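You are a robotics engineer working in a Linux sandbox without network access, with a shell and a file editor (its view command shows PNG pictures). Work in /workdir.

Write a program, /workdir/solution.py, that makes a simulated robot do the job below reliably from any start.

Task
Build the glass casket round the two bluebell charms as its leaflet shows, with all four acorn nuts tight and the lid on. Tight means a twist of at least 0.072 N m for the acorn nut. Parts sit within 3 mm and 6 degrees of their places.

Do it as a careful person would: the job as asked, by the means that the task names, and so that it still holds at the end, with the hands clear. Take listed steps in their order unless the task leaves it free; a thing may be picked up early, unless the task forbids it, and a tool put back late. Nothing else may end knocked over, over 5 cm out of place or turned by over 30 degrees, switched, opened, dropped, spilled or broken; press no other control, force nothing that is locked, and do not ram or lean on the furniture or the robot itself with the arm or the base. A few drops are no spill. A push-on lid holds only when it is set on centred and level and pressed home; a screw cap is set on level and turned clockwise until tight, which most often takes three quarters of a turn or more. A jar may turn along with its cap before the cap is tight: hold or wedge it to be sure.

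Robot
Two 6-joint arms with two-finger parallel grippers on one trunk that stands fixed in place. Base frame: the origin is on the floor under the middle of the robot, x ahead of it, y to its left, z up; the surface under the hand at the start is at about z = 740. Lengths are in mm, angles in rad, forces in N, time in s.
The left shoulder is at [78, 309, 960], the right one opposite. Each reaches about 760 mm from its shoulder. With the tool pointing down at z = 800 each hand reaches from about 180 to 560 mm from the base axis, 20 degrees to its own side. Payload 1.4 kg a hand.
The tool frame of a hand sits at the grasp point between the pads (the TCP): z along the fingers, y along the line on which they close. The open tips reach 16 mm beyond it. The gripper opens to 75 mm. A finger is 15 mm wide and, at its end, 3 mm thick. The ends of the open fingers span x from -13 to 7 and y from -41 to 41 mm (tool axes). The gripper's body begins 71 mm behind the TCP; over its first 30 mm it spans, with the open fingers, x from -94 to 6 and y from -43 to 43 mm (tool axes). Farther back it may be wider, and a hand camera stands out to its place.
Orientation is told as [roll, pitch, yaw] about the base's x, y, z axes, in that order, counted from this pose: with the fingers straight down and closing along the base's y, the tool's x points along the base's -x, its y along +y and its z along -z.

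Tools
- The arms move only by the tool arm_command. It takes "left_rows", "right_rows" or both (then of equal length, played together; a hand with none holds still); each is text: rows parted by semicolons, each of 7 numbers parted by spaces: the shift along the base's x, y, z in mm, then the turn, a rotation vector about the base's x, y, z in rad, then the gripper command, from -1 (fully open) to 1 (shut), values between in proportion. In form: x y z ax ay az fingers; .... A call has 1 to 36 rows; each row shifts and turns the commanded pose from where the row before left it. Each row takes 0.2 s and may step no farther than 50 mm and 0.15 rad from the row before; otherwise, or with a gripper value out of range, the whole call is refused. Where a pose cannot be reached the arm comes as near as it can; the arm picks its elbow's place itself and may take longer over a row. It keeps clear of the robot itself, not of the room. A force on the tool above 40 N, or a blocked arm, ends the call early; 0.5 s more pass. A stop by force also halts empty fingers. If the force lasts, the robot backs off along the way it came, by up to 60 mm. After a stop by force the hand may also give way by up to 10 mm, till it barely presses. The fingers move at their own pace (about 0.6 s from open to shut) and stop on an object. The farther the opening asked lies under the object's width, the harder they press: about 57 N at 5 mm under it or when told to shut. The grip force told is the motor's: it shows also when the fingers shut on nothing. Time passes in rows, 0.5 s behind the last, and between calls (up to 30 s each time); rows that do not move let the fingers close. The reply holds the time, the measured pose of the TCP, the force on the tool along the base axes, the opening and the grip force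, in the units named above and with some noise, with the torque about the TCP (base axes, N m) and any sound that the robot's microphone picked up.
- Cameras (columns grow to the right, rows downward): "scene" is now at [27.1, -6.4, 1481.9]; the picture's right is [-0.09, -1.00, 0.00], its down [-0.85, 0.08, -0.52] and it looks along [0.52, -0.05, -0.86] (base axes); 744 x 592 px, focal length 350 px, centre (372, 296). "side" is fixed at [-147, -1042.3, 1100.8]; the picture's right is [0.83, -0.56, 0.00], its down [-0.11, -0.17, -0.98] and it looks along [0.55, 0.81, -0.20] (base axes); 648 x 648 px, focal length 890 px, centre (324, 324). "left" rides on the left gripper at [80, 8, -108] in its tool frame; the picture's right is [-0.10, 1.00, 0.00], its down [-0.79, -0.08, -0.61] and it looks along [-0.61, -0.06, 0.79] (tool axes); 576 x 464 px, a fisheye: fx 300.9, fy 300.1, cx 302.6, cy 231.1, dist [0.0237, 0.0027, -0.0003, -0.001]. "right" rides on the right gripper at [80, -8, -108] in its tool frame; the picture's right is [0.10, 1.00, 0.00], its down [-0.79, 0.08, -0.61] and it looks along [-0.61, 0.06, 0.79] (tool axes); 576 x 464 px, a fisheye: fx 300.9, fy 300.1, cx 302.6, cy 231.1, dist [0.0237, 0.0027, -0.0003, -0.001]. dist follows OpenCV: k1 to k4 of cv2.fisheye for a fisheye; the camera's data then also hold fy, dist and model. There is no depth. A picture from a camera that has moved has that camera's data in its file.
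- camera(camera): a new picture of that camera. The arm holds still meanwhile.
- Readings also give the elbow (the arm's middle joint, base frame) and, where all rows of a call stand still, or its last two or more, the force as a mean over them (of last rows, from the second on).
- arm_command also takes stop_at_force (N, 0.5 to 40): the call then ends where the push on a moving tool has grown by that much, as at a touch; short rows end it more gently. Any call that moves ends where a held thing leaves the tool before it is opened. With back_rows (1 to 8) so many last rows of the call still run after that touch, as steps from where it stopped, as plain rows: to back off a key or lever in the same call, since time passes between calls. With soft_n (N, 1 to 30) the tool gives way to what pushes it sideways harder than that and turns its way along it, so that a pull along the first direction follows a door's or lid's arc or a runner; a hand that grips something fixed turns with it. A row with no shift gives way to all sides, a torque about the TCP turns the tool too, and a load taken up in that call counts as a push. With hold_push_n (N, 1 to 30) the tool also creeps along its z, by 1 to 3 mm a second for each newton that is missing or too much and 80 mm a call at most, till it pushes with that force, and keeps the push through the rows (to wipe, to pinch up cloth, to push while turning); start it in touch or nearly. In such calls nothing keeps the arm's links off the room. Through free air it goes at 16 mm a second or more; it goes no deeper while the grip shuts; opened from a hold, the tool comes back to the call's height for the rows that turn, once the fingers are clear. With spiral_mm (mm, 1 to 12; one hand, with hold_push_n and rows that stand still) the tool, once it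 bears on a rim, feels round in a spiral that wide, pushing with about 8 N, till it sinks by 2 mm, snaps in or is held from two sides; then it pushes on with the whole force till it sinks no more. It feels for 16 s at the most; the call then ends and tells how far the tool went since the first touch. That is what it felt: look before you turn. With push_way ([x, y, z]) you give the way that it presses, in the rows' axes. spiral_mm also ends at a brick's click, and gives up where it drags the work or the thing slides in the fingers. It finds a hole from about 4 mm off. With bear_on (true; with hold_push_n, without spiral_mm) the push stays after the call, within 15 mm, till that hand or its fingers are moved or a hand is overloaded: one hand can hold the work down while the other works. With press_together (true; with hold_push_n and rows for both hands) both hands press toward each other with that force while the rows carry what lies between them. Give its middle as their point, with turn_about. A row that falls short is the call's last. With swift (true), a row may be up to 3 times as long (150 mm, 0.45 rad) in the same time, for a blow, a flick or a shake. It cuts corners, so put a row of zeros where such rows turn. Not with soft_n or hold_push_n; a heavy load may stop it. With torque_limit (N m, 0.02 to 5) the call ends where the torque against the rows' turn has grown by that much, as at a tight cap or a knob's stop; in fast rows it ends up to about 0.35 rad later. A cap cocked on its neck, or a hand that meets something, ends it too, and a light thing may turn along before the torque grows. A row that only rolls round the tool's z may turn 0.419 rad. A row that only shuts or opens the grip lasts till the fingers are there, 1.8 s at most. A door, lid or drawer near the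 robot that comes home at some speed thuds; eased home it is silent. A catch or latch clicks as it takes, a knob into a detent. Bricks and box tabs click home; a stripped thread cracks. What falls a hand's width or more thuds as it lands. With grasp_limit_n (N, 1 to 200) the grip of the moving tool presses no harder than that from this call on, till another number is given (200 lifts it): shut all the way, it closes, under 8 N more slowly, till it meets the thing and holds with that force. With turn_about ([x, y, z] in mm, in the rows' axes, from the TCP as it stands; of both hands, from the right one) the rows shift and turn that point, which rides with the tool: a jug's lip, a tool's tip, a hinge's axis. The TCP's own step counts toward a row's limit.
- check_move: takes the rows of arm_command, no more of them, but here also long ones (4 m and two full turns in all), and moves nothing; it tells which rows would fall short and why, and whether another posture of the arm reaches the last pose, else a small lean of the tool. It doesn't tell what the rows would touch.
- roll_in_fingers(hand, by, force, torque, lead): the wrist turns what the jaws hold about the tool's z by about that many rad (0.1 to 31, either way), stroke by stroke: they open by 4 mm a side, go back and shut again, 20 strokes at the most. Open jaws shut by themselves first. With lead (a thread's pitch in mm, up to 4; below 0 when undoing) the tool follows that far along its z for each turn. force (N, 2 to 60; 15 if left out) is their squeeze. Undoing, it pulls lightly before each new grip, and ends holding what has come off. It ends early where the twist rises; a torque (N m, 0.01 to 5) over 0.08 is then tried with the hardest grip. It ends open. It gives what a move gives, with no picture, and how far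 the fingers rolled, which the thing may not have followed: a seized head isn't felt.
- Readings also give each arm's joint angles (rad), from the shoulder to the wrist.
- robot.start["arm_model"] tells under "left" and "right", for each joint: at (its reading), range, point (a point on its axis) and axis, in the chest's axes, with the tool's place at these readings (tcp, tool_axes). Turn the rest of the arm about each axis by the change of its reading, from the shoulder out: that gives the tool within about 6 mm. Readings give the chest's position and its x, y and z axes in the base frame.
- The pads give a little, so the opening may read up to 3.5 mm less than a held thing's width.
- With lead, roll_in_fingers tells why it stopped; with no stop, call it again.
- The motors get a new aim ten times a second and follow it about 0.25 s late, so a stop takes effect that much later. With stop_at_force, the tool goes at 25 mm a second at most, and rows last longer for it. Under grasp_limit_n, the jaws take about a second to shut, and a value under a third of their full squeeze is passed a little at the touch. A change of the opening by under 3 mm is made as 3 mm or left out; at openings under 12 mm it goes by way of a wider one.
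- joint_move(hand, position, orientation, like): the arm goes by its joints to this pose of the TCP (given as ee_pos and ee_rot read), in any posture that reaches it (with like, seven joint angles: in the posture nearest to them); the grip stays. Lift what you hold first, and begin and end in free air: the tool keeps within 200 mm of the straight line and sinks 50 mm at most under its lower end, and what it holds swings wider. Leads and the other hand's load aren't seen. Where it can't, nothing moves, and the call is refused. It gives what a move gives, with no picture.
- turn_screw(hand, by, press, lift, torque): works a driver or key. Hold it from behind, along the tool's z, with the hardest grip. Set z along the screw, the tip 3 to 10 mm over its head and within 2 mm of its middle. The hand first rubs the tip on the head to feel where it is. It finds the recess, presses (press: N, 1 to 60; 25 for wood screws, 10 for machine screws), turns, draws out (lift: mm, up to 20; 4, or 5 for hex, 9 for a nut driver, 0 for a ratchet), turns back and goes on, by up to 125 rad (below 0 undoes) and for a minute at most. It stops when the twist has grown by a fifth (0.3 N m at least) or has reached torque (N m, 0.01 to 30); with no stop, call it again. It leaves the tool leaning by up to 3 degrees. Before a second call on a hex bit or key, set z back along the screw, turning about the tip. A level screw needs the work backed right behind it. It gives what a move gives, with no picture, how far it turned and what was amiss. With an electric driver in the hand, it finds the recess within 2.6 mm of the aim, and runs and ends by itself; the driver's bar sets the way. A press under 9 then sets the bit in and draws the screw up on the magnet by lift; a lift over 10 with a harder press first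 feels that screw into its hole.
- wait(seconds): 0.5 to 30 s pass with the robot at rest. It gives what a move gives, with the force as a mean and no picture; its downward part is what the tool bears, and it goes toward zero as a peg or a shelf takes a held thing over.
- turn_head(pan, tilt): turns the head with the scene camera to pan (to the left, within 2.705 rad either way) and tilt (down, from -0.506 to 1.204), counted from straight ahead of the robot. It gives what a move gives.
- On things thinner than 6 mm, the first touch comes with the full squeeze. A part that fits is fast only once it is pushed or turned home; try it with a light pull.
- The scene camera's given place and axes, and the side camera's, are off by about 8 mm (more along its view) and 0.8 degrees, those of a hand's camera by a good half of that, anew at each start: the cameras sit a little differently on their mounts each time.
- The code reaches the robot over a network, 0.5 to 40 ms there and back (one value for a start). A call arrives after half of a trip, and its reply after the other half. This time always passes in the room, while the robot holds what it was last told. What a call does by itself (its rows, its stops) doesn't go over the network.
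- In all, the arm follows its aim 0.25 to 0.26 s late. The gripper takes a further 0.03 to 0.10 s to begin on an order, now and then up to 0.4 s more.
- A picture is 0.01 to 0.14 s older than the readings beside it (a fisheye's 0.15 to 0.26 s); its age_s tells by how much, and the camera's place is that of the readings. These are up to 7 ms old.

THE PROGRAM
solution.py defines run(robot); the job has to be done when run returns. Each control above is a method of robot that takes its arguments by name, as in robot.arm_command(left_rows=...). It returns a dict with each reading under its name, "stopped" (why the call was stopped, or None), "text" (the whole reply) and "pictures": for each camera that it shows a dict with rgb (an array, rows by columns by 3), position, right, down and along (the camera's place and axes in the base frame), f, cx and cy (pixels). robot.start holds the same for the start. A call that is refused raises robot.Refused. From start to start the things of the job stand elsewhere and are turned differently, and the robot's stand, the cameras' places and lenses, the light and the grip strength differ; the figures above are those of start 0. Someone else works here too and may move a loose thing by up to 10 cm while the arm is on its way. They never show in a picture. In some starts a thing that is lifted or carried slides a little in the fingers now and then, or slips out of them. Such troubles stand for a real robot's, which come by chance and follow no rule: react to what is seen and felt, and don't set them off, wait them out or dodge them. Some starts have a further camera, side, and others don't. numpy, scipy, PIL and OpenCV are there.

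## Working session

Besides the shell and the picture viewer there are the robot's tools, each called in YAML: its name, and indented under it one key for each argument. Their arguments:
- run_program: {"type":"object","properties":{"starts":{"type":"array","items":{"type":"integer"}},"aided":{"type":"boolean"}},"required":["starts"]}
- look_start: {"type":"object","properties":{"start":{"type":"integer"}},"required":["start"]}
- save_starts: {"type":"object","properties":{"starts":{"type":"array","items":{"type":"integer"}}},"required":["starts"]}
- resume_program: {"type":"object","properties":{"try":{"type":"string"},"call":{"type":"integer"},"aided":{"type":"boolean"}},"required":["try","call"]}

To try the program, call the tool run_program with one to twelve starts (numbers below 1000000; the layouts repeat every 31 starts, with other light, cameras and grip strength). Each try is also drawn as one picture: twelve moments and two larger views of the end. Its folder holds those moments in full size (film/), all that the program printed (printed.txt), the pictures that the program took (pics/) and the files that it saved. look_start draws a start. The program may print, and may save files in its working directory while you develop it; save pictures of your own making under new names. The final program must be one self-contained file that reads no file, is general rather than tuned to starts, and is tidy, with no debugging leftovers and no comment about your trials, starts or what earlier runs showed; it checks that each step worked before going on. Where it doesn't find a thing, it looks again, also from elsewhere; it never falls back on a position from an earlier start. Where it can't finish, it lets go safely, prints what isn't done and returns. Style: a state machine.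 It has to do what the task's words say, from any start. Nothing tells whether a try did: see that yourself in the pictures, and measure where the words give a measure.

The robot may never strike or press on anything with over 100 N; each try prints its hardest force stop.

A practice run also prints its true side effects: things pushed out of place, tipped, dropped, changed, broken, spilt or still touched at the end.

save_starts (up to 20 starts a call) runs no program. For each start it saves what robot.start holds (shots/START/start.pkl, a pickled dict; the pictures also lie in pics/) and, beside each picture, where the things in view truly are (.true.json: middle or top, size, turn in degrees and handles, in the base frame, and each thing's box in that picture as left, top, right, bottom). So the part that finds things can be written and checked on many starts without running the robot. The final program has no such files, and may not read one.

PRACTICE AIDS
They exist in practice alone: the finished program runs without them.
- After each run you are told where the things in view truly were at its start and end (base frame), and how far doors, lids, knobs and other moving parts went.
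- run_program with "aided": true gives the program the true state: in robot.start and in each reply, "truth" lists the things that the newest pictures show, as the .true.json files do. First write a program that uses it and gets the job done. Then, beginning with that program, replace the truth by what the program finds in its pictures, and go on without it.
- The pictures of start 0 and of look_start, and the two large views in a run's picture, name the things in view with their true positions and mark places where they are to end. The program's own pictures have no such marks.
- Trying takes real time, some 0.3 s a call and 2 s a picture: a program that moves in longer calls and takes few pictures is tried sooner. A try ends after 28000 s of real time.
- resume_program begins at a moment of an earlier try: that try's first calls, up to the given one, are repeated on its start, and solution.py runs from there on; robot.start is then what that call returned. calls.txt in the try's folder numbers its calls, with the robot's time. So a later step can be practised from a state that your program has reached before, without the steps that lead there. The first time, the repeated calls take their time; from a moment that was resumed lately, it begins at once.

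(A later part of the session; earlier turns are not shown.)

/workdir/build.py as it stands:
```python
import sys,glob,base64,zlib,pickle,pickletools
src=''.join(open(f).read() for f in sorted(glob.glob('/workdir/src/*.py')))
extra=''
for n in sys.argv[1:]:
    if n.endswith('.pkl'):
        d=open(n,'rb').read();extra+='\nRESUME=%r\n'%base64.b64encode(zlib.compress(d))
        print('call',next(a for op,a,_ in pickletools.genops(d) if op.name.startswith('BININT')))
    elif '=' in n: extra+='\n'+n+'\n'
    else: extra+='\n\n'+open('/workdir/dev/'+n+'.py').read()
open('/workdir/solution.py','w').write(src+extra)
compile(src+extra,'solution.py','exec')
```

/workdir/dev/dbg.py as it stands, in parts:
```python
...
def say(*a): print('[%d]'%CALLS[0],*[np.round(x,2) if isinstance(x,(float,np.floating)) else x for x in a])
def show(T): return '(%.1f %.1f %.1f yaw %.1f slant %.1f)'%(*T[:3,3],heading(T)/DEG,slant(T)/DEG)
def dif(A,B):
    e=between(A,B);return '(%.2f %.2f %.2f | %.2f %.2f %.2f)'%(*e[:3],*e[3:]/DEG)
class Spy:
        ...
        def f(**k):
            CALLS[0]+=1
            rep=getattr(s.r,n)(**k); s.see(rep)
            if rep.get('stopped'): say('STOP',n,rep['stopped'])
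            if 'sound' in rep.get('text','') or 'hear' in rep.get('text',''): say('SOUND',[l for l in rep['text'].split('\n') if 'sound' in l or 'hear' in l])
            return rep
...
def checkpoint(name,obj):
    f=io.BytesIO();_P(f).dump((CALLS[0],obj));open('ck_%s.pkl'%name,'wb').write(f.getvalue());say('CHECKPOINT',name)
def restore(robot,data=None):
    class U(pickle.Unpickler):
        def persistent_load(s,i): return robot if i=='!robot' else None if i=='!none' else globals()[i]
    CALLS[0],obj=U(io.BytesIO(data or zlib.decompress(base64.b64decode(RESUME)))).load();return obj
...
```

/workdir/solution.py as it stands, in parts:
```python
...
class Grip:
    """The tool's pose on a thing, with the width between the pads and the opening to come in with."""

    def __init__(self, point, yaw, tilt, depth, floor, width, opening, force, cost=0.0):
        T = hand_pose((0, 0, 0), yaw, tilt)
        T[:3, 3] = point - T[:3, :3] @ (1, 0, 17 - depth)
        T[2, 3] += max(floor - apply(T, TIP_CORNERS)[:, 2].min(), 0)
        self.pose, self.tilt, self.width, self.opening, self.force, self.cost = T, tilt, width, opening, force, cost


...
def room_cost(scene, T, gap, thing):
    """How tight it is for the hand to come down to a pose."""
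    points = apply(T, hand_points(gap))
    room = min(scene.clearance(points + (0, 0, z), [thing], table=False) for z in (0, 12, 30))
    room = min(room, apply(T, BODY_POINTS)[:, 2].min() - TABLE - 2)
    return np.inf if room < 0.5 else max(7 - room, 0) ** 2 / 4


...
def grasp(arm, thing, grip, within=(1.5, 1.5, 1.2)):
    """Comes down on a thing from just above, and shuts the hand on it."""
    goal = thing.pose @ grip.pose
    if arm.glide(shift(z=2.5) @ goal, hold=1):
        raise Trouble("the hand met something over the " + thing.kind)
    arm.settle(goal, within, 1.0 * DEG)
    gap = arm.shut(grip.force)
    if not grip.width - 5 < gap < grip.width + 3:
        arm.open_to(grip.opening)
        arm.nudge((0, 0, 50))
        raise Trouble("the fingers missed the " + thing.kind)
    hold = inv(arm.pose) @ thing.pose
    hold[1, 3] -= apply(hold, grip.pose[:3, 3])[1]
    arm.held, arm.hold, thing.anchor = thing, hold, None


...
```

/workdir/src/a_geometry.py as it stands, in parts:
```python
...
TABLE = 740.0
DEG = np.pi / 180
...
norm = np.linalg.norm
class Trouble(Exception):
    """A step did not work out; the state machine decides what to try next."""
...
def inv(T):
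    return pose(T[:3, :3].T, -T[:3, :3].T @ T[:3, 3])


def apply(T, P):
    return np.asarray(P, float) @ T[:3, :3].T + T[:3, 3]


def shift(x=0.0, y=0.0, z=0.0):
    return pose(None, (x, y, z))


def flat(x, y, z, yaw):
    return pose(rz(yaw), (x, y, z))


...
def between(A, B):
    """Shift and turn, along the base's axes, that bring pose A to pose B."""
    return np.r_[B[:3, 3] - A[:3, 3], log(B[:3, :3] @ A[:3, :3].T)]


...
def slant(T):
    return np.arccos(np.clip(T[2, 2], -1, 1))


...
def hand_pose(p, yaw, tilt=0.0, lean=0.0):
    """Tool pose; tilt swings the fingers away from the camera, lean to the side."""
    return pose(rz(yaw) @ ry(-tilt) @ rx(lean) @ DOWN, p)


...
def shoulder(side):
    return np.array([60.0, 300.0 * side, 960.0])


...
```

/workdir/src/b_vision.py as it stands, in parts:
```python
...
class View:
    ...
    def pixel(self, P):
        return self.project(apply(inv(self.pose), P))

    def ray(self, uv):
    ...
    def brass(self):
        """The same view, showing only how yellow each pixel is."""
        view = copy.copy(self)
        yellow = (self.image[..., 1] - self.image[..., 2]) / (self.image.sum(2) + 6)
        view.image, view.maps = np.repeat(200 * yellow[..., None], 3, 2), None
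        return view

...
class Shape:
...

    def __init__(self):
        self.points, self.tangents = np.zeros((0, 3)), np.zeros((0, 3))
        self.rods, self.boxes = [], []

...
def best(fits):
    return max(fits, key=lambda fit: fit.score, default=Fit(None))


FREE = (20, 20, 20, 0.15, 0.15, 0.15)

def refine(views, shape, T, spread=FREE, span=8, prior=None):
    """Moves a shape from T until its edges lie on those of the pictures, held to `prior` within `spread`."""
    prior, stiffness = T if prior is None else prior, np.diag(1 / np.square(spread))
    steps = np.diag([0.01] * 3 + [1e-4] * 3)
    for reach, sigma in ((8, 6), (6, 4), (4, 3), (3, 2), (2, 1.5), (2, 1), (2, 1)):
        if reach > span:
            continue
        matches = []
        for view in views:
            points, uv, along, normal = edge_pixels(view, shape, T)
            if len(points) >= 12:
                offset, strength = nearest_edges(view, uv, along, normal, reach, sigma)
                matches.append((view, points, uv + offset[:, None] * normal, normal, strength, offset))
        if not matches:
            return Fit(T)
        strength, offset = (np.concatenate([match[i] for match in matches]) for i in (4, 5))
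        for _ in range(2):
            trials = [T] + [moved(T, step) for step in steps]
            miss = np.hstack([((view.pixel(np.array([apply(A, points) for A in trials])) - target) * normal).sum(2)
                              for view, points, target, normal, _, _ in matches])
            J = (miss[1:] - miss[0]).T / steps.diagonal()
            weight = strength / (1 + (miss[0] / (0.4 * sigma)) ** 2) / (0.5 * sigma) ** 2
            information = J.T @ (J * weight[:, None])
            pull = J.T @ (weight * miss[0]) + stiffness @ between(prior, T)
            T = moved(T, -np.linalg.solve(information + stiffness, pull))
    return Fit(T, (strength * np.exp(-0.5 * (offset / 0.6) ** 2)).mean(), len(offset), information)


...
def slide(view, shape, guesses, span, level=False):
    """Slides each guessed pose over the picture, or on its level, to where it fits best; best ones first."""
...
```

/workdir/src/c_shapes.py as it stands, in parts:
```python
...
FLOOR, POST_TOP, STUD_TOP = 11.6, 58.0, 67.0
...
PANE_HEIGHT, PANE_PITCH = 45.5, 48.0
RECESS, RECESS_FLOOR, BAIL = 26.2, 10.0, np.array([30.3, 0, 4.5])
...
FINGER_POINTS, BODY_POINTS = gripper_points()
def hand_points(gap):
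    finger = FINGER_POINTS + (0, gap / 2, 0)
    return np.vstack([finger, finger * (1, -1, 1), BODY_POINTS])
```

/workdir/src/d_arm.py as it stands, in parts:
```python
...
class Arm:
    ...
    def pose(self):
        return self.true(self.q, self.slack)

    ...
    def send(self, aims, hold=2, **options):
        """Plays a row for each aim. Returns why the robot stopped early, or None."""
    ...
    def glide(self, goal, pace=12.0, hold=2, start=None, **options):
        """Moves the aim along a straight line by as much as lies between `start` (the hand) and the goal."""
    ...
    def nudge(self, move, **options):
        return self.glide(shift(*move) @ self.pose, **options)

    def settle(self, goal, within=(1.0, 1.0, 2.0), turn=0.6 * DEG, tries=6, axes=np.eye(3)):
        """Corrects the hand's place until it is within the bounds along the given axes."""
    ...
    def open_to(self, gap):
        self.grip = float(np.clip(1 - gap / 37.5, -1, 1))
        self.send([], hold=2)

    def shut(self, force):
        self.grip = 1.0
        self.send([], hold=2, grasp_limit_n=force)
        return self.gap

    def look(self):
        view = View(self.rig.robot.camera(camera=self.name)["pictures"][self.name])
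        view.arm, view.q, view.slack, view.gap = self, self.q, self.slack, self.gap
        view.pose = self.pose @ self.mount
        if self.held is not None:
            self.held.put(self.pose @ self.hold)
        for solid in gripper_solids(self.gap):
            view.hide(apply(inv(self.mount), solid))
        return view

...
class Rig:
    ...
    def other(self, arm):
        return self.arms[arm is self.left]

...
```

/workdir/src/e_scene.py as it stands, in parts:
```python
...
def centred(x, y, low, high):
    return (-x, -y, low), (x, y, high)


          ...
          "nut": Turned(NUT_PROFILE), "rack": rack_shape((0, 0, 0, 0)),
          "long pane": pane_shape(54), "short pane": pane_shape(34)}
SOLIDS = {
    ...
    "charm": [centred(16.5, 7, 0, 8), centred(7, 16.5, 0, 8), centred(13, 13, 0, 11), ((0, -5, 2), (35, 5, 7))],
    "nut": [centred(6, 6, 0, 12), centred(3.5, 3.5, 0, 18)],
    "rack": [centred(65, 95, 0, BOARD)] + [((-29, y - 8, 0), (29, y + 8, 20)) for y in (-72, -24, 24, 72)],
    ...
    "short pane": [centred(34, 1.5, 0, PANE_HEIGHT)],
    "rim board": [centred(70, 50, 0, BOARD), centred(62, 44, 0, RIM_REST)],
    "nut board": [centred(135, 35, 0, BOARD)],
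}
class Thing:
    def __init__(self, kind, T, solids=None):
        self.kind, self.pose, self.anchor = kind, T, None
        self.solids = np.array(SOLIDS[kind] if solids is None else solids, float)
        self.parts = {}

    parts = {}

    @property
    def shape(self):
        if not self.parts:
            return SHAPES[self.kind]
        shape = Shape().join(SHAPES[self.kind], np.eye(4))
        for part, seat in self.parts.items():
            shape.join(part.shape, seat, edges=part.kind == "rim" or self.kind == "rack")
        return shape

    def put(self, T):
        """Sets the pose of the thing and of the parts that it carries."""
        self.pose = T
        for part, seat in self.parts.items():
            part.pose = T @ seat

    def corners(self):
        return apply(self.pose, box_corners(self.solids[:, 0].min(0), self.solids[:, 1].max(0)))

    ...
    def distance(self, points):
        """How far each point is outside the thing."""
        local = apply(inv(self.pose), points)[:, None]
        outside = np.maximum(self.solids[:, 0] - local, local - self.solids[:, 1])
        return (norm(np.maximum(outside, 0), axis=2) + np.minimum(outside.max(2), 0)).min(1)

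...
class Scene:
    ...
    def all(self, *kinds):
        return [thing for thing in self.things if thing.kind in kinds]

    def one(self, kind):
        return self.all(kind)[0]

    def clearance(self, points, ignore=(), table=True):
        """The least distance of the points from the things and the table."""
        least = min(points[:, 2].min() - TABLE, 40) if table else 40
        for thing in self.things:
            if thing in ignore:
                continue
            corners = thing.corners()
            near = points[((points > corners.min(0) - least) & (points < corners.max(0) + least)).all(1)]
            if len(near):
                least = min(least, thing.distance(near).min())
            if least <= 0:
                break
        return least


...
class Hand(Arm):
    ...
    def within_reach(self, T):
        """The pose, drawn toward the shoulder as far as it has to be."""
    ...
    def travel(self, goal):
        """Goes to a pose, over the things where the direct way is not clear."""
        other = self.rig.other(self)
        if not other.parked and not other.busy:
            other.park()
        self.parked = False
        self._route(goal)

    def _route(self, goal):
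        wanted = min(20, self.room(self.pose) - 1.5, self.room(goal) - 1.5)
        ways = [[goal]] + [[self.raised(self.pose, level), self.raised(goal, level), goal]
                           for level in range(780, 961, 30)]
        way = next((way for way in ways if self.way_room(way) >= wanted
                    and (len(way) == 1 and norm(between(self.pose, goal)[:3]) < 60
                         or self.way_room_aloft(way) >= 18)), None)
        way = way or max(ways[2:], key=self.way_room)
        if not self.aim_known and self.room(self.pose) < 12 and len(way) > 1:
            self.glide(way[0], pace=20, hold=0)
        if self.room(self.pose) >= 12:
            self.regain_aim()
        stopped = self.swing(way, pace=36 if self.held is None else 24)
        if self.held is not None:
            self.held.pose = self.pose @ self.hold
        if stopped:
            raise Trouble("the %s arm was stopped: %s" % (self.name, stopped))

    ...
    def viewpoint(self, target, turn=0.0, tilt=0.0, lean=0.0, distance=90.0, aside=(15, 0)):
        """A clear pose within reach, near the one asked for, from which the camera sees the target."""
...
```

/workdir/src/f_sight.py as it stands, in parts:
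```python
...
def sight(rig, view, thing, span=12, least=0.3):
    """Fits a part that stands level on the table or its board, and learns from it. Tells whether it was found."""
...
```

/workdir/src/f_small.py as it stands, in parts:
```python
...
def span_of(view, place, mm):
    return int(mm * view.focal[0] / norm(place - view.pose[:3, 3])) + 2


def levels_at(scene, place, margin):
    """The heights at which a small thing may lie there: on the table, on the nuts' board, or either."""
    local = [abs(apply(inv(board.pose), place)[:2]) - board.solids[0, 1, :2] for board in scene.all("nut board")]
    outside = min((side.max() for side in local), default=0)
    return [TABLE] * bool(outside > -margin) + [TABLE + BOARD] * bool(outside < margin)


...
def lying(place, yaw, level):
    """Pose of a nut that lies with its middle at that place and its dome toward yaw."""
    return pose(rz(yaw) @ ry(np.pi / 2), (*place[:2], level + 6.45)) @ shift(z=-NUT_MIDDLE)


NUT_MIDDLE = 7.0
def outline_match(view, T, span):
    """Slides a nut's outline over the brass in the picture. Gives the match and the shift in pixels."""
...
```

View /workdir/pics/m2.png

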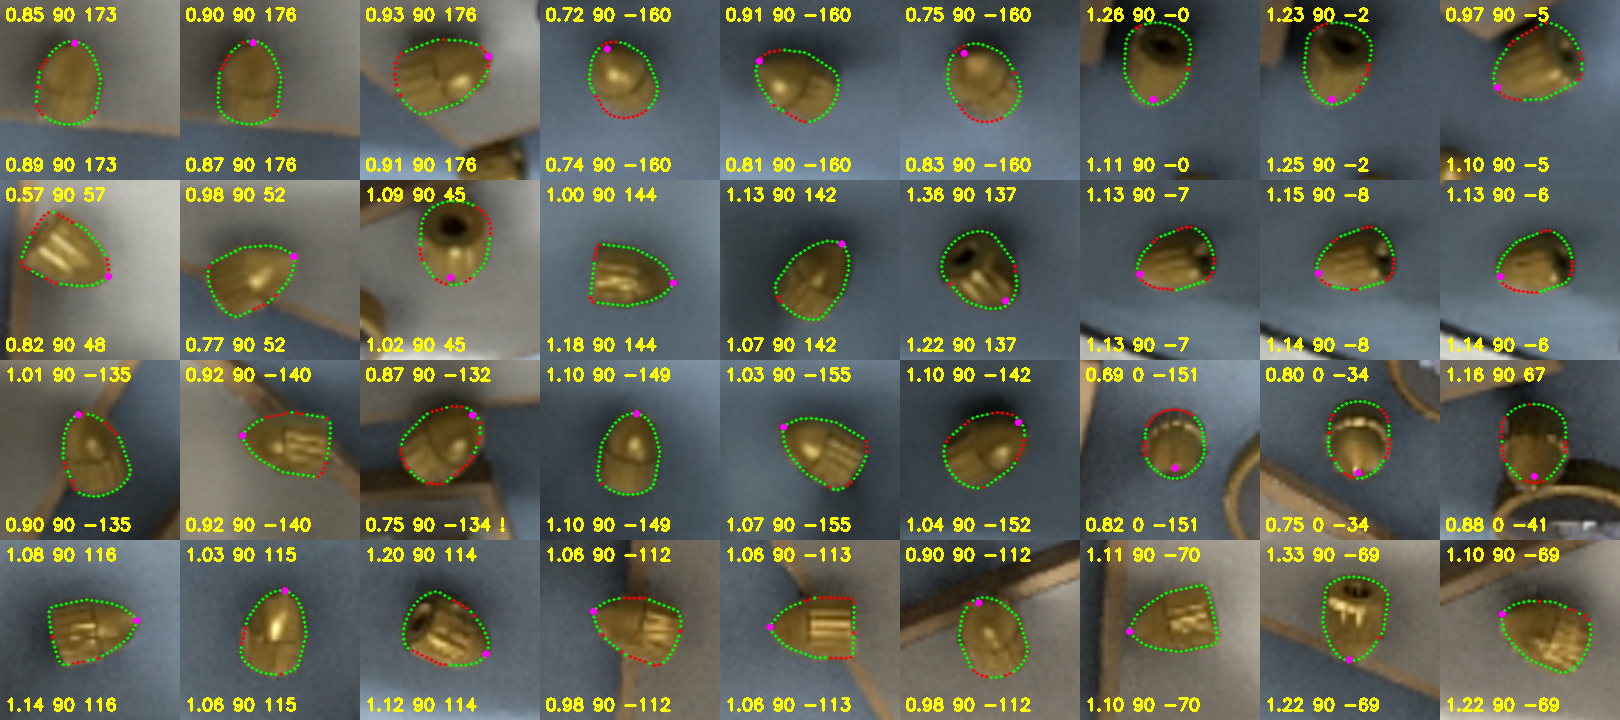

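```bash
cd /workdir; python3 - <<'E'
s=open('src/b_vision.py').read()
s=s.replace('''def refine(views, shape, T, spread=FREE, span=8, prior=None):
    """Moves a shape from T until its edges lie on those of the pictures, held to `prior` within `spread`."""
    prior, stiffness = T if prior is None else prior, np.diag(1 / np.square(spread))
''','''def refine(views, shape, T, spread=FREE, span=8, prior=None, axes=np.eye(3)):
    """Moves a shape from T until its edges lie on those of the pictures, held to `prior` within `spread`."""
    prior, axes = T if prior is None else prior, np.kron(np.eye(2), axes)
    stiffness = axes @ np.diag(1 / np.square(spread)) @ axes.T
''')
open('src/b_vision.py','w').write(s)
s=open('src/e_scene.py').read()
s=s.replace('''    def __init__(self):
        self.things = []
''','''    def __init__(self):
        self.things, self.outline = [], None
''')
s=s.replace('''    def clearance(self, points''','''    def free_around(self, points, ignore=()):
        """For points on the table, the distance to the nearest thing or edge."""
        inside = [cv2.pointPolygonTest(self.outline, (float(x), float(y)), True) for x, y in points]
        points = np.c_[points, np.full(len(points), TABLE + 4)]
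        return np.min([inside] + [thing.distance(points) for thing in self.things if thing not in ignore], axis=0)

    def clearance(self, points''')
s=s.replace("self.held.pose = self.pose @ self.hold","self.held.put(self.pose @ self.hold)")
s=s.replace('''    def corners(self):''','''    @property
    def middle(self):
        return apply(self.pose, self.solids[0].mean(0))

    def corners(self):''')
s=s.replace('"nut": [centred(6, 6, 0, 12), centred(3.5, 3.5, 0, 18)],','"nut": [centred(6, 6, 0, 14), centred(3, 3, 0, 18)],')
open('src/e_scene.py','w').write(s)
E
cat > src/g_handling.py <<'E'


# ---------------------------------------------------------------- ways to hold the parts

TIP_CORNERS = np.array([(6.7, 0, 16.8), (-4.2, 0, 16.2)])
TILTS = np.arange(-20, 46, 5) * DEG
QUARTERS = np.arange(4) * np.pi / 2
HALVES = QUARTERS[::2]


class Grip:
    """The tool's pose on a thing, with the width between the pads and the opening to come in with."""

    def __init__(self, point, yaw, tilt, depth, floor, width, opening, force, cost=0.0):
        T = hand_pose((0, 0, 0), yaw, tilt)
        T[:3, 3] = point - T[:3, :3] @ (1, 0, 16.5 - depth)
        T[2, 3] += max(floor - apply(T, TIP_CORNERS)[:, 2].min(), 0)
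        self.pose, self.tilt, self.width, self.opening, self.force, self.cost = T, tilt, width, opening, force, cost


def grips(thing):
    if thing.kind == "base":
        return [Grip((x, y, 47), yaw, tilt, 12, 0, 12, 34, 60, abs(tilt) * 10)
                for x, y in STUDS for yaw in QUARTERS for tilt in TILTS]
    if thing.kind == "cushion":
        return [Grip((0, 0, 7), yaw, tilt, 4, 4, 58, 75, 14, abs(tilt - 0.1) * 10) for yaw in HALVES for tilt in TILTS]
    if thing.kind == "charm":
        return [Grip((0, 0, 5), yaw + turn, tilt, 2.5, 2.5, 34, 46, 25, abs(tilt) * 10 + abs(turn) * 2)
                for yaw in HALVES for turn in np.arange(-45, 46, 15) * DEG for tilt in TILTS]
    if thing.kind == "lid":
        return [Grip((0, 0, 21), yaw, tilt, 7, 12, 14, 34, 40, abs(tilt) * 10)
                for yaw in np.arange(12) * np.pi / 6 for tilt in TILTS]
    if thing.kind == "rim":
        return [Grip((0, y, 2), yaw, tilt, 6, -7, 13, 30, 60, abs(tilt) * 10)
                for y in (37.5, -37.5) for yaw in HALVES for tilt in TILTS]
    if thing.kind == "nut":
        return upright_nut_grips(TILTS) if slant(thing.pose) < 0.5 else lying_nut_grips()
    return [Grip((0, 0, PANE_HEIGHT - 7), yaw, tilt, 8, 0, 3, 20, 50, abs(tilt) * 10) for yaw in HALVES for tilt in TILTS]


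def upright_nut_grips(tilts):
    return [Grip((0, 0, 5), yaw, tilt, 3.2, 1.8, 12.8, 26, 30, abs(tilt) * 10)
            for yaw in np.arange(24) * np.pi / 12 for tilt in tilts]


def lying_nut_grips():
    """Grips across a lying nut. `pointing` tells how far the fingers lean toward its flat end."""
    choices = []
    for yaw, skew, tilt in itertools.product(HALVES, np.arange(-80, 81, 20) * DEG, np.arange(-35, 46, 5) * DEG):
        width = 12.8 * np.cos(skew) + 16 * abs(np.sin(skew))
        grip = Grip((0, 0, 6.4), yaw + skew, tilt, 5.6, 0.8, 12.8, width + 14, 30, abs(tilt) * 4 + abs(skew) * 15)
        grip.skew, grip.pointing = skew, -tilt * np.cos(yaw)
        if abs(skew) < 0.01:
            grip.pose[0, 3] -= apply(grip.pose, TIP_CORNERS)[:, 0].min() + NUT_MIDDLE - 0.6 if grip.pointing > 0.2 else 2
        grip.pose = inv(lying((0, 0), 0, 0)) @ grip.pose
        choices.append(grip)
    return choices


class Plan:
    def __init__(self, arm, grip, target, cost):
        self.arm, self.grip, self.target, self.cost = arm, grip, target, cost


def reach_cost(arm, T):
    spare = arm.spare(T)
    return np.inf if spare < 8 or arm.distance(T[:3, 3]) < 130 else max(45 - spare, 0) ** 2 / 150


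def room_cost(scene, T, gap, thing):
    """How tight it is for the hand to come down to a pose."""
    points = apply(T, hand_points(gap))
    ignore = [thing, *thing.parts]
    room = min(scene.clearance(points + (0, 0, z), ignore, table=False) for z in (0, 12, 30))
    room = min(room, apply(T, BODY_POINTS)[:, 2].min() - TABLE - 2)
    return np.inf if room < 0.5 else max(7 - room, 0) ** 2 / 4


def plan(rig, thing, targets, choices=None, arms=None):
    """The best arm and grip to bring a thing to one of the targets (pose, cost), or None."""
    chosen, least, picks = None, np.inf, []
    for arm, grip in itertools.product(arms or rig.arms, grips(thing) if choices is None else choices):
        picks.append((grip.cost + reach_cost(arm, thing.pose @ grip.pose), arm, grip))
    for cost, arm, grip in sorted(picks, key=lambda pick: pick[0]):
        if cost >= least:
            break
        cost += room_cost(rig.scene, thing.pose @ grip.pose, grip.opening, thing)
        if cost >= least:
            continue
        ends = [(cost + extra + reach_cost(arm, target @ grip.pose), target)
                for target, extra in (targets(grip) if callable(targets) else targets) if cost + extra < least]
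        for total, target in sorted(ends, key=lambda end: end[0])[:12]:
            if total < least:
                total += room_cost(rig.scene, target @ grip.pose, grip.width + 6, thing)
            if total < least:
                chosen, least = Plan(arm, grip, target, total), total
    return chosen


# ---------------------------------------------------------------- picking up and setting down

def above(arm, T, height):
    return arm.within_reach(shift(z=height) @ T)


def grasp(arm, thing, grip, within=(1.5, 1.5, 1.0)):
    """Comes down on a thing from just above, and shuts the hand on it."""
    goal = thing.pose @ grip.pose
    if arm.glide(shift(z=3) @ goal, hold=1):
        raise Trouble("the hand met something over the " + thing.kind)
    arm.settle(goal, within, 1.0 * DEG, 5)
    gap = arm.shut(grip.force)
    if not grip.width - 5 < gap < grip.opening - 6:
        release(arm, grip.opening)
        raise Trouble("the fingers missed the " + thing.kind)
    hold = inv(arm.pose) @ thing.pose
    hold[1, 3] -= apply(hold, grip.pose[:3, 3])[1]
    arm.held, arm.hold, arm.width, thing.anchor = thing, hold, gap, None


def release(arm, opening, rise=45):
    if arm.held is not None:
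        arm.held.put(arm.pose @ arm.hold)
    arm.held = None
    arm.open_to(opening)
    arm.glide(above(arm, arm.pose, rise), pace=15)


def press_down(arm, goal, press=3.0, follow=True):
    """Lowers the hand toward the goal, and on until it bears on something. Tells how far above the goal that is."""
    if arm.pose[2, 3] - goal[2, 3] > 6:
        arm.glide(shift(z=3) @ goal, pace=6, hold=1)
    for _ in range(12):
        before = arm.pose
        move = (goal[:3, 3] - before[:3, 3]) * follow
        arm.nudge((*np.clip(move[:2], -1, 1), -3), hold=1)
        if arm.reading[2, 3] - arm.aim[2, 3] > 4 + press and before[2, 3] - arm.pose[2, 3] < 0.8:
            break
    return arm.pose[2, 3] - goal[2, 3]
E
cat > src/h_worker.py <<'E'


# ---------------------------------------------------------------- fetching and seating parts

class Lost(Trouble):
    """A part is not where it was last seen."""

    def __init__(self, thing, why="is not where it was"):
        super().__init__("the %s %s" % (thing.kind, why))
        self.thing = thing


GRID = np.array(list(itertools.product(range(160, 620, 12), range(-480, 481, 12))), float)


class Worker(Rig):
    """Handles single parts, looking before each grasp and each fit."""

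    @property
    def base(self):
        return self.scene.one("base")

    def carrier(self, thing):
        return next((other for other in self.scene.things if thing in other.parts), None)

    def nearest_arm(self, place):
        return min(self.arms, key=lambda arm: arm.distance(place))

    def study(self, thing):
        """Looks at a charm or nut from two sides."""
        arm, views = self.nearest_arm(thing.middle), []
        for turn in (0.7, -0.9):
            arm.travel(arm.viewpoint(thing.middle, turn, distance=55, aside=(0, 0)))
            views.append(arm.look())
            self.fit_small(views, thing, 25 if len(views) == 1 else 8)
        thing.studied = True

    def fit_small(self, views, thing, spread):
        levels = levels_at(self.scene, thing.middle, spread)
        fit = (fit_nut if thing.kind == "nut" else fit_charm)(views, thing.middle, levels, spread)
        if fit.score < (0.55 if thing.kind == "nut" else 0.18):
            raise Lost(thing)
        thing.pose = fit.pose

    def confirm(self, view, thing):
        """Corrects a part's pose by a look from just above it."""
        before, carrier = thing.pose, self.carrier(thing)
        if carrier is not None:
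            found = sight(self, view, carrier)
            fit = refine([view], thing.shape, thing.pose, (2, 0.3, 0.05, 0.01, 0.002, 0.005), 4, axes=thing.pose[:3, :3])
            thing.pose, found = fit.pose, found and fit.score > 0.25
        elif thing.kind == "nut":
            match, move = outline_match(view.brass(), thing.pose, span_of(view, thing.middle, 6))
            sight_line = view.ray(view.pixel(thing.middle) + move) @ view.pose[:3, :3].T
            miss = np.cross(sight_line, np.cross(view.pose[:3, 3] - thing.middle, sight_line))
            thing.pose, found = shift(*miss[:2]) @ thing.pose, match > 0.35
        elif thing.kind == "charm":
            start = slide(view, thing.shape, [thing.pose], span_of(view, thing.middle, 6), True)
            fit = best(refine([view], thing.shape, T, (20, 20, 0.2, 0.002, 0.002, 0.03), 3) for T in start)
            found = fit.score > 0.18
            thing.pose = fit.pose if found else thing.pose
        else:
            found = sight(self, view, thing, 25)
        if not found:
            raise Lost(thing)
        return norm(thing.place - before[:3, 3])

    def fetch(self, thing, plan):
        """Picks a part up the way that the plan says, and lifts it clear."""
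        arm, grip = plan.arm, plan.grip
        arm.grip = 1 - grip.opening / 37.5
        for _ in range(3):
            arm.travel(above(arm, thing.pose @ grip.pose, 28 if thing.kind in ("nut", "charm") else 42))
            if self.confirm(arm.look(), thing) < 8:
                break
        grasp(arm, thing, grip)
        carrier = self.carrier(thing)
        if carrier is not None:
            del carrier.parts[thing]
            carrier.anchor = None
        arm.glide(above(arm, arm.pose, 35), pace=10)
        self.still_held(arm)
        return arm

    def still_held(self, arm):
        if arm.gap < arm.width - min(3, 0.6 * arm.width):
            thing, arm.held = arm.held, None
            raise Lost(thing, "slipped out of the fingers")

    def check_hold(self, arm, view):
        """Corrects the pose of the held part in the fingers."""
        self.still_held(arm)
        thing, T = arm.held, arm.pose @ arm.hold
        if "pane" in thing.kind:
            return
        spread = {"nut": (2, 0.3, 0.15, 0.002, 0.02, 0.002), "charm": (2, 0.5, 0.3, 0.01, 0.03, 0.03)}
        fit = refine([view.brass() if thing.kind == "nut" else view], thing.shape, T,
                     spread.get(thing.kind, (3, 1, 3, 0.03, 0.05, 0.02)), 6, axes=arm.pose[:3, :3])
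        say('   hold', thing.kind, fit.score, fit.count, dif(arm.hold, inv(arm.pose) @ fit.pose))
        if fit.score > 0.2:
            arm.hold = inv(arm.pose) @ fit.pose

    def set_down(self, arm, target, opening):
        """Sets the held part on the table."""
        thing = arm.held
        arm.travel(above(arm, target @ inv(arm.hold), 25))
        self.still_held(arm)
        say('   down', press_down(arm, target @ inv(arm.hold), 0))
        release(arm, opening)
        thing.studied = False

    def line_up(self, arm, seat, height, within):
        """Brings the held part to that height over its seat in the casket, by looks."""
        def goal(z):
            return shift(z=z) @ self.base.pose @ seat @ inv(arm.hold)

        arm.travel(arm.within_reach(goal(height + 14)))
        for k in range(4):
            view = arm.look()
            if not sight(self, view, self.base, 12 if k == 0 else 5, 0.25):
                raise Lost(self.base)
            self.check_hold(arm, view)
            miss = between(arm.pose @ arm.hold, goal(height) @ arm.hold)
            say('   miss', miss[:3], miss[3:] / DEG)
            if k and norm(miss[:2]) < within and abs(miss[5]) < within / 60:
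                break
            if k == 0:
                arm.glide(goal(height + 1), pace=6, hold=1)
            arm.settle(goal(height), (0.6 * within, 0.6 * within, 1.5), within / 90, 8)
            arm.send([], hold=1)
        return goal(0)

    def seat(self, arm, seat, entry, within, press=3.0):
        """Fits the held part to its seat. `entry` is how far above it the part begins to go in."""
        for _ in range(3):
            goal = self.line_up(arm, seat, entry + 2, within)
            self.base.anchor = None
            short = press_down(arm, shift(z=max(entry - 4, 0)) @ goal) + max(entry - 4, 0)
            say('   entry', short, dif(goal, arm.pose))
            if short > entry - 1.5:
                arm.send([], hold=3, hold_push_n=4, spiral_mm=3)
                say('   spiral', dif(goal, arm.pose))
            elif short > 1.5:
                press_down(arm, goal, press)
            say('   end', dif(goal, arm.pose))
            if arm.pose[2, 3] - goal[2, 3] < min(2, entry * 0.6):
                return
            arm.glide(shift(z=entry + 14) @ goal, pace=6)
        raise Trouble("the %s does not go to its seat" % arm.held.kind)

    def spots(self, thing, radius, arms, count=8):
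        """Free places on the table, near these arms' shoulders, with what speaks against each."""
        free = self.scene.free_around(GRID, [thing])
        reach = np.max([norm(GRID - shoulder(arm.side)[:2], axis=1) for arm in arms], axis=0)
        near = np.min([norm(GRID - shoulder(arm.side)[:2], axis=1) for arm in arms], axis=0)
        cost = np.maximum(reach - 380, 0) / 25 + np.maximum(260 - near, 0) / 25 + np.maximum(radius + 25 - free, 0) / 5
        cost[free < radius] = np.inf
        found = []
        for _ in range(count):
            i = cost.argmin()
            if cost[i] < np.inf:
                found.append((GRID[i], cost[i]))
                cost[norm(GRID - GRID[i], axis=1) < 30] = np.inf
        return found
E
cat > dev/x8.py <<'E'
def P(p): say('plan',p.arm.name,'tilt',p.grip.tilt/DEG,'cost',p.cost,show(p.target));return p
@guarded
def run(robot):
    w=restore(robot);w.__class__=Worker;sc=w.scene;sc.outline=np.float32([(305,390),(305,-900),(850,-900),(850,390)])
    B=w.base;C=sc.one('cushion');R=sc.one('rack')
    for t in sc.things: t.parts={}
    w.levels=[a[2] for a in w.anchors]
    ps=sc.all('long pane','short pane');R.parts={p:shift(0,(k-1.5)*48,8) for k,p in enumerate(ps)};R.put(R.pose)
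    M=sc.one('rim').pose@inv(flat(586,-115,757,-81*DEG))
    for t in sc.all('nut','charm','nut board','rim board'): t.pose=M@t.pose
    p=P(plan(w,C,[(B.pose@flat(0,0,FLOOR,d),0) for d in HALVES]));seat=inv(B.pose)@p.target
    a=w.fetch(C,p);w.seat(a,seat,2.3,.6);release(a,66,60);B.parts[C]=seat
    v=a.look();sight(w,v,B);f=refine([v],C.shape,C.pose,(2,2,.5,.01,.01,.02),4);say('cushion',f.score,dif(C.pose,f.pose))
    ways=(1,-1)
    for ch,x in zip(sc.all('charm'),(1,-1)):
        w.study(ch);say('charm',show(ch.pose))
        p=P(plan(w,ch,[(B.pose@flat(x*RECESS,-.7*s,FLOOR+RECESS_FLOOR,s*np.pi/2),0) for s in ways]));seat=inv(B.pose)@p.target;ways=(np.sign(seat[1,0]),)
        a=w.fetch(ch,p);w.seat(a,seat,2.3,.7);release(a,40,60);B.parts[ch]=seat
        v=a.look();sight(w,v,B);f=refine([v],ch.shape,ch.pose,(2,2,.3,.01,.01,.05),4);say('charm',f.score,dif(ch.pose,f.pose))
    checkpoint('charms',w)
E
python3 build.py dbg x8 runs/013_start3/ck_base.pkl
```

```text
call 63
```

resume_program:
  try: "013_start3"
  call: 63

```text
start 3: the program ran to its end; ended at 124 s after 2 calls; force stops 0; side effects: none; picture: runs/018_start3/film.png
truly, at the start (base frame, mm): casket base middle [569.0, 60.0, 773.0], turned 93.0 degrees; velvet cushion middle [460.0, 72.0, 746.0], turned 80.0 degrees; bluebell charm middle [715.0, -251.0, 746.0], turned 82.0 degrees; bluebell charm middle [660.0, -382.0, 746.0], turned 86.0 degrees; long pane middle [509.0, 225.0, 771.0], turned -100.0 degrees; short pane middle [462.0, 233.0, 771.0], turned -100.0 degrees; long pane middle [414.0, 241.0, 771.0], turned -100.0 degrees; short pane middle [367.0, 249.0, 771.0], turned -100.0 degrees; casket rim middle [586.0, -115.0, 759.0], turned -81.0 degrees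; casket lid middle [398.0, -65.0, 753.0], turned 165.0 degrees; acorn nut middle [422.0, -248.0, 754.0], turned 59.0 degrees; acorn nut middle [353.0, -335.0, 747.0], turned 147.0 degrees; acorn nut middle [492.0, -306.0, 746.0], turned -142.0 degrees; acorn nut middle [530.0, -209.0, 749.0], turned 82.0 degrees; acorn board middle [514.0, -260.0, 744.0], turned -92.0 degrees; fluted bead middle [460.0, -395.0, 752.0], turned 0.0 degrees
truly, at the end (base frame, mm): casket base middle [365.0, 76.0, 773.0], turned 93.0 degrees; velvet cushion middle [460.0, 72.0, 746.0], turned 80.0 degrees; bluebell charm middle [715.0, -251.0, 746.0], turned 82.0 degrees; bluebell charm middle [660.0, -382.0, 746.0], turned 86.0 degrees; long pane middle [509.0, 225.0, 771.0], turned -100.0 degrees; short pane middle [462.0, 233.0, 771.0], turned -100.0 degrees; long pane middle [414.0, 241.0, 771.0], turned -100.0 degrees; short pane middle [367.0, 249.0, 771.0], turned -100.0 degrees; casket rim middle [586.0, -115.0, 759.0], turned -81.0 degrees; casket lid middle [398.0, -65.0, 753.0], turned 165.0 degrees; acorn nut middle [422.0, -248.0, 754.0], turned 59.0 degrees; acorn nut middle [353.0, -335.0, 747.0], turned 147.0 degrees; acorn nut middle [492.0, -306.0, 746.0], turned -142.0 degrees; acorn nut middle [530.0, -209.0, 749.0], turned 82.0 degrees; pane board middle [438.0, 237.0, 750.0], turned -100.0 degrees; rim board middle [586.0, -115.0, 748.0], turned -81.0 degrees
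[63] plan left tilt 5.0 cost 1.35 (360.4 83.8 751.6 yaw -85.5 slant 0.0)
Traceback (most recent call last):
  File "solution.py", line 1599, in run
    try: f(Spy(robot))
         ~^^^^^^^^^^^^
  File "solution.py", line 1630, in run
    a=w.fetch(C,p);w.seat(a,seat,2.3,.6);release(a,66,60);B.parts[C]=seat
  File "solution.py", line 1449, in fetch
    if self.confirm(arm.look(), thing) < 8:
       ~~~~~~~~~~~~^^^^^^^^^^^^^^^^^^^
  File "solution.py", line 1438, in confirm
    found = sight(self, view, thing, 25)
  File "solution.py", line 1613, in sight
    old=thing.pose;an=thing.anchor;r=_sight(rig,view,thing,*a,**k)
                                     ~~~~~~^^^^^^^^^^^^^^^^^^^^^^^
  File "solution.py", line 1110, in sight
    thing.anchor = rig.learn(view, fit, TABLE + RIM_REST * (thing.kind == "rim"), thing.anchor)
                   ~~~~~~~~~^^^^^^^^^^^^^^^^^^^^^^^^^^^^^^^^^^^^^^^^^^^^^^^^^^^^^^^^^^^^^^^^^^^
  File "solution.py", line 851, in learn
    if miss @ np.linalg.solve(J @ self.covariance @ J.T + noise, miss) > 90:
                              ~~^~~~~~~~~~~~~~~~~
ValueError: matmul: Input operand 1 has a mismatch in its core dimension 0, with gufunc signature (n?,k),(k,m?)->(n?,m?) (size 56 is different from 62)
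Traceback (most recent call last):
  File "solution.py", line 1599, in run
    try: f(Spy(robot))
         ~^^^^^^^^^^^^
  File "solution.py", line 1630, in run
    a=w.fetch(C,p);w.seat(a,seat,2.3,.6);release(a,66,60);B.parts[C]=seat
  File "solution.py", line 1449, in fetch
    if self.confirm(arm.look(), thing) < 8:
       ~~~~~~~~~~~~^^^^^^^^^^^^^^^^^^^
  File "solution.py", line 1438, in confirm
    found = sight(self, view, thing, 25)
  File "solution.py", line 1613, in sight
    old=thing.pose;an=thing.anchor;r=_sight(rig,view,thing,*a,**k)
                                     ~~~~~~^^^^^^^^^^^^^^^^^^^^^^^
  File "solution.py", line 1110, in sight
    thing.anchor = rig.learn(view, fit, TABLE + RIM_REST * (thing.kind == "rim"), thing.anchor)
                   ~~~~~~~~~^^^^^^^^^^^^^^^^^^^^^^^^^^^^^^^^^^^^^^^^^^^^^^^^^^^^^^^^^^^^^^^^^^^
  File "solution.py", line 851, in learn
    if miss @ np.linalg.solve(J @ self.covariance @ J.T + noise, miss) > 90:
                              ~~^~~~~~~~~~~~~~~~~
ValueError: matmul: Input operand 1 has a mismatch in its core dimension 0, with gufunc signature (n?,k),(k,m?)->(n?,m?) (size 56 is different from 62)

[65] real time 2.93
```

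```bash
cd /workdir; ls; wc -l src/*.py dev/*.py; cat build.py
```

```text
an4.py
an5.py
build.py
bund.py
cal1.py
cal2.py
cal3.py
crop.py
dev
g_base.pkl
g_base.py
g_fing.pkl
g_fing.py
g_rest.py
kin.py
lib.py
lst.py
mont.py
pics
runs
shots
show.py
solution.py
src
start0
t.py
zoff.py
   164 src/a_geometry.py
   287 src/b_vision.py
   167 src/c_shapes.py
   265 src/d_arm.py
   207 src/e_scene.py
    48 src/f_sight.py
    98 src/f_small.py
   139 src/g_handling.py
   164 src/h_worker.py
    79 dev/base0.py
    75 dev/dbg.py
    19 dev/e1.py
    47 dev/e2.py
    37 dev/e3.py
    13 dev/e4.py
    32 dev/e5.py
    17 dev/e6.py
   118 dev/fit0.py
    44 dev/vis0.py
    33 dev/x1.py
    24 dev/x2.py
    28 dev/x3.py
    27 dev/x4.py
     8 dev/x5.py
    13 dev/x6.py
    23 dev/x7.py
    20 dev/x8.py
  2196 total
import sys,glob,base64,zlib,pickle,pickletools
src=''.join(open(f).read() for f in sorted(glob.glob('/workdir/src/*.py')))
extra=''
for n in sys.argv[1:]:
    if n.endswith('.pkl'):
        d=open(n,'rb').read();extra+='\nRESUME=%r\n'%base64.b64encode(zlib.compress(d))
        print('call',next(a for op,a,_ in pickletools.genops(d) if op.name.startswith('BININT')))
    elif '=' in n: extra+='\n'+n+'\n'
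    else: extra+='\n\n'+open('/workdir/dev/'+n+'.py').read()
open('/workdir/solution.py','w').write(src+extra)
compile(src+extra,'solution.py','exec')
```

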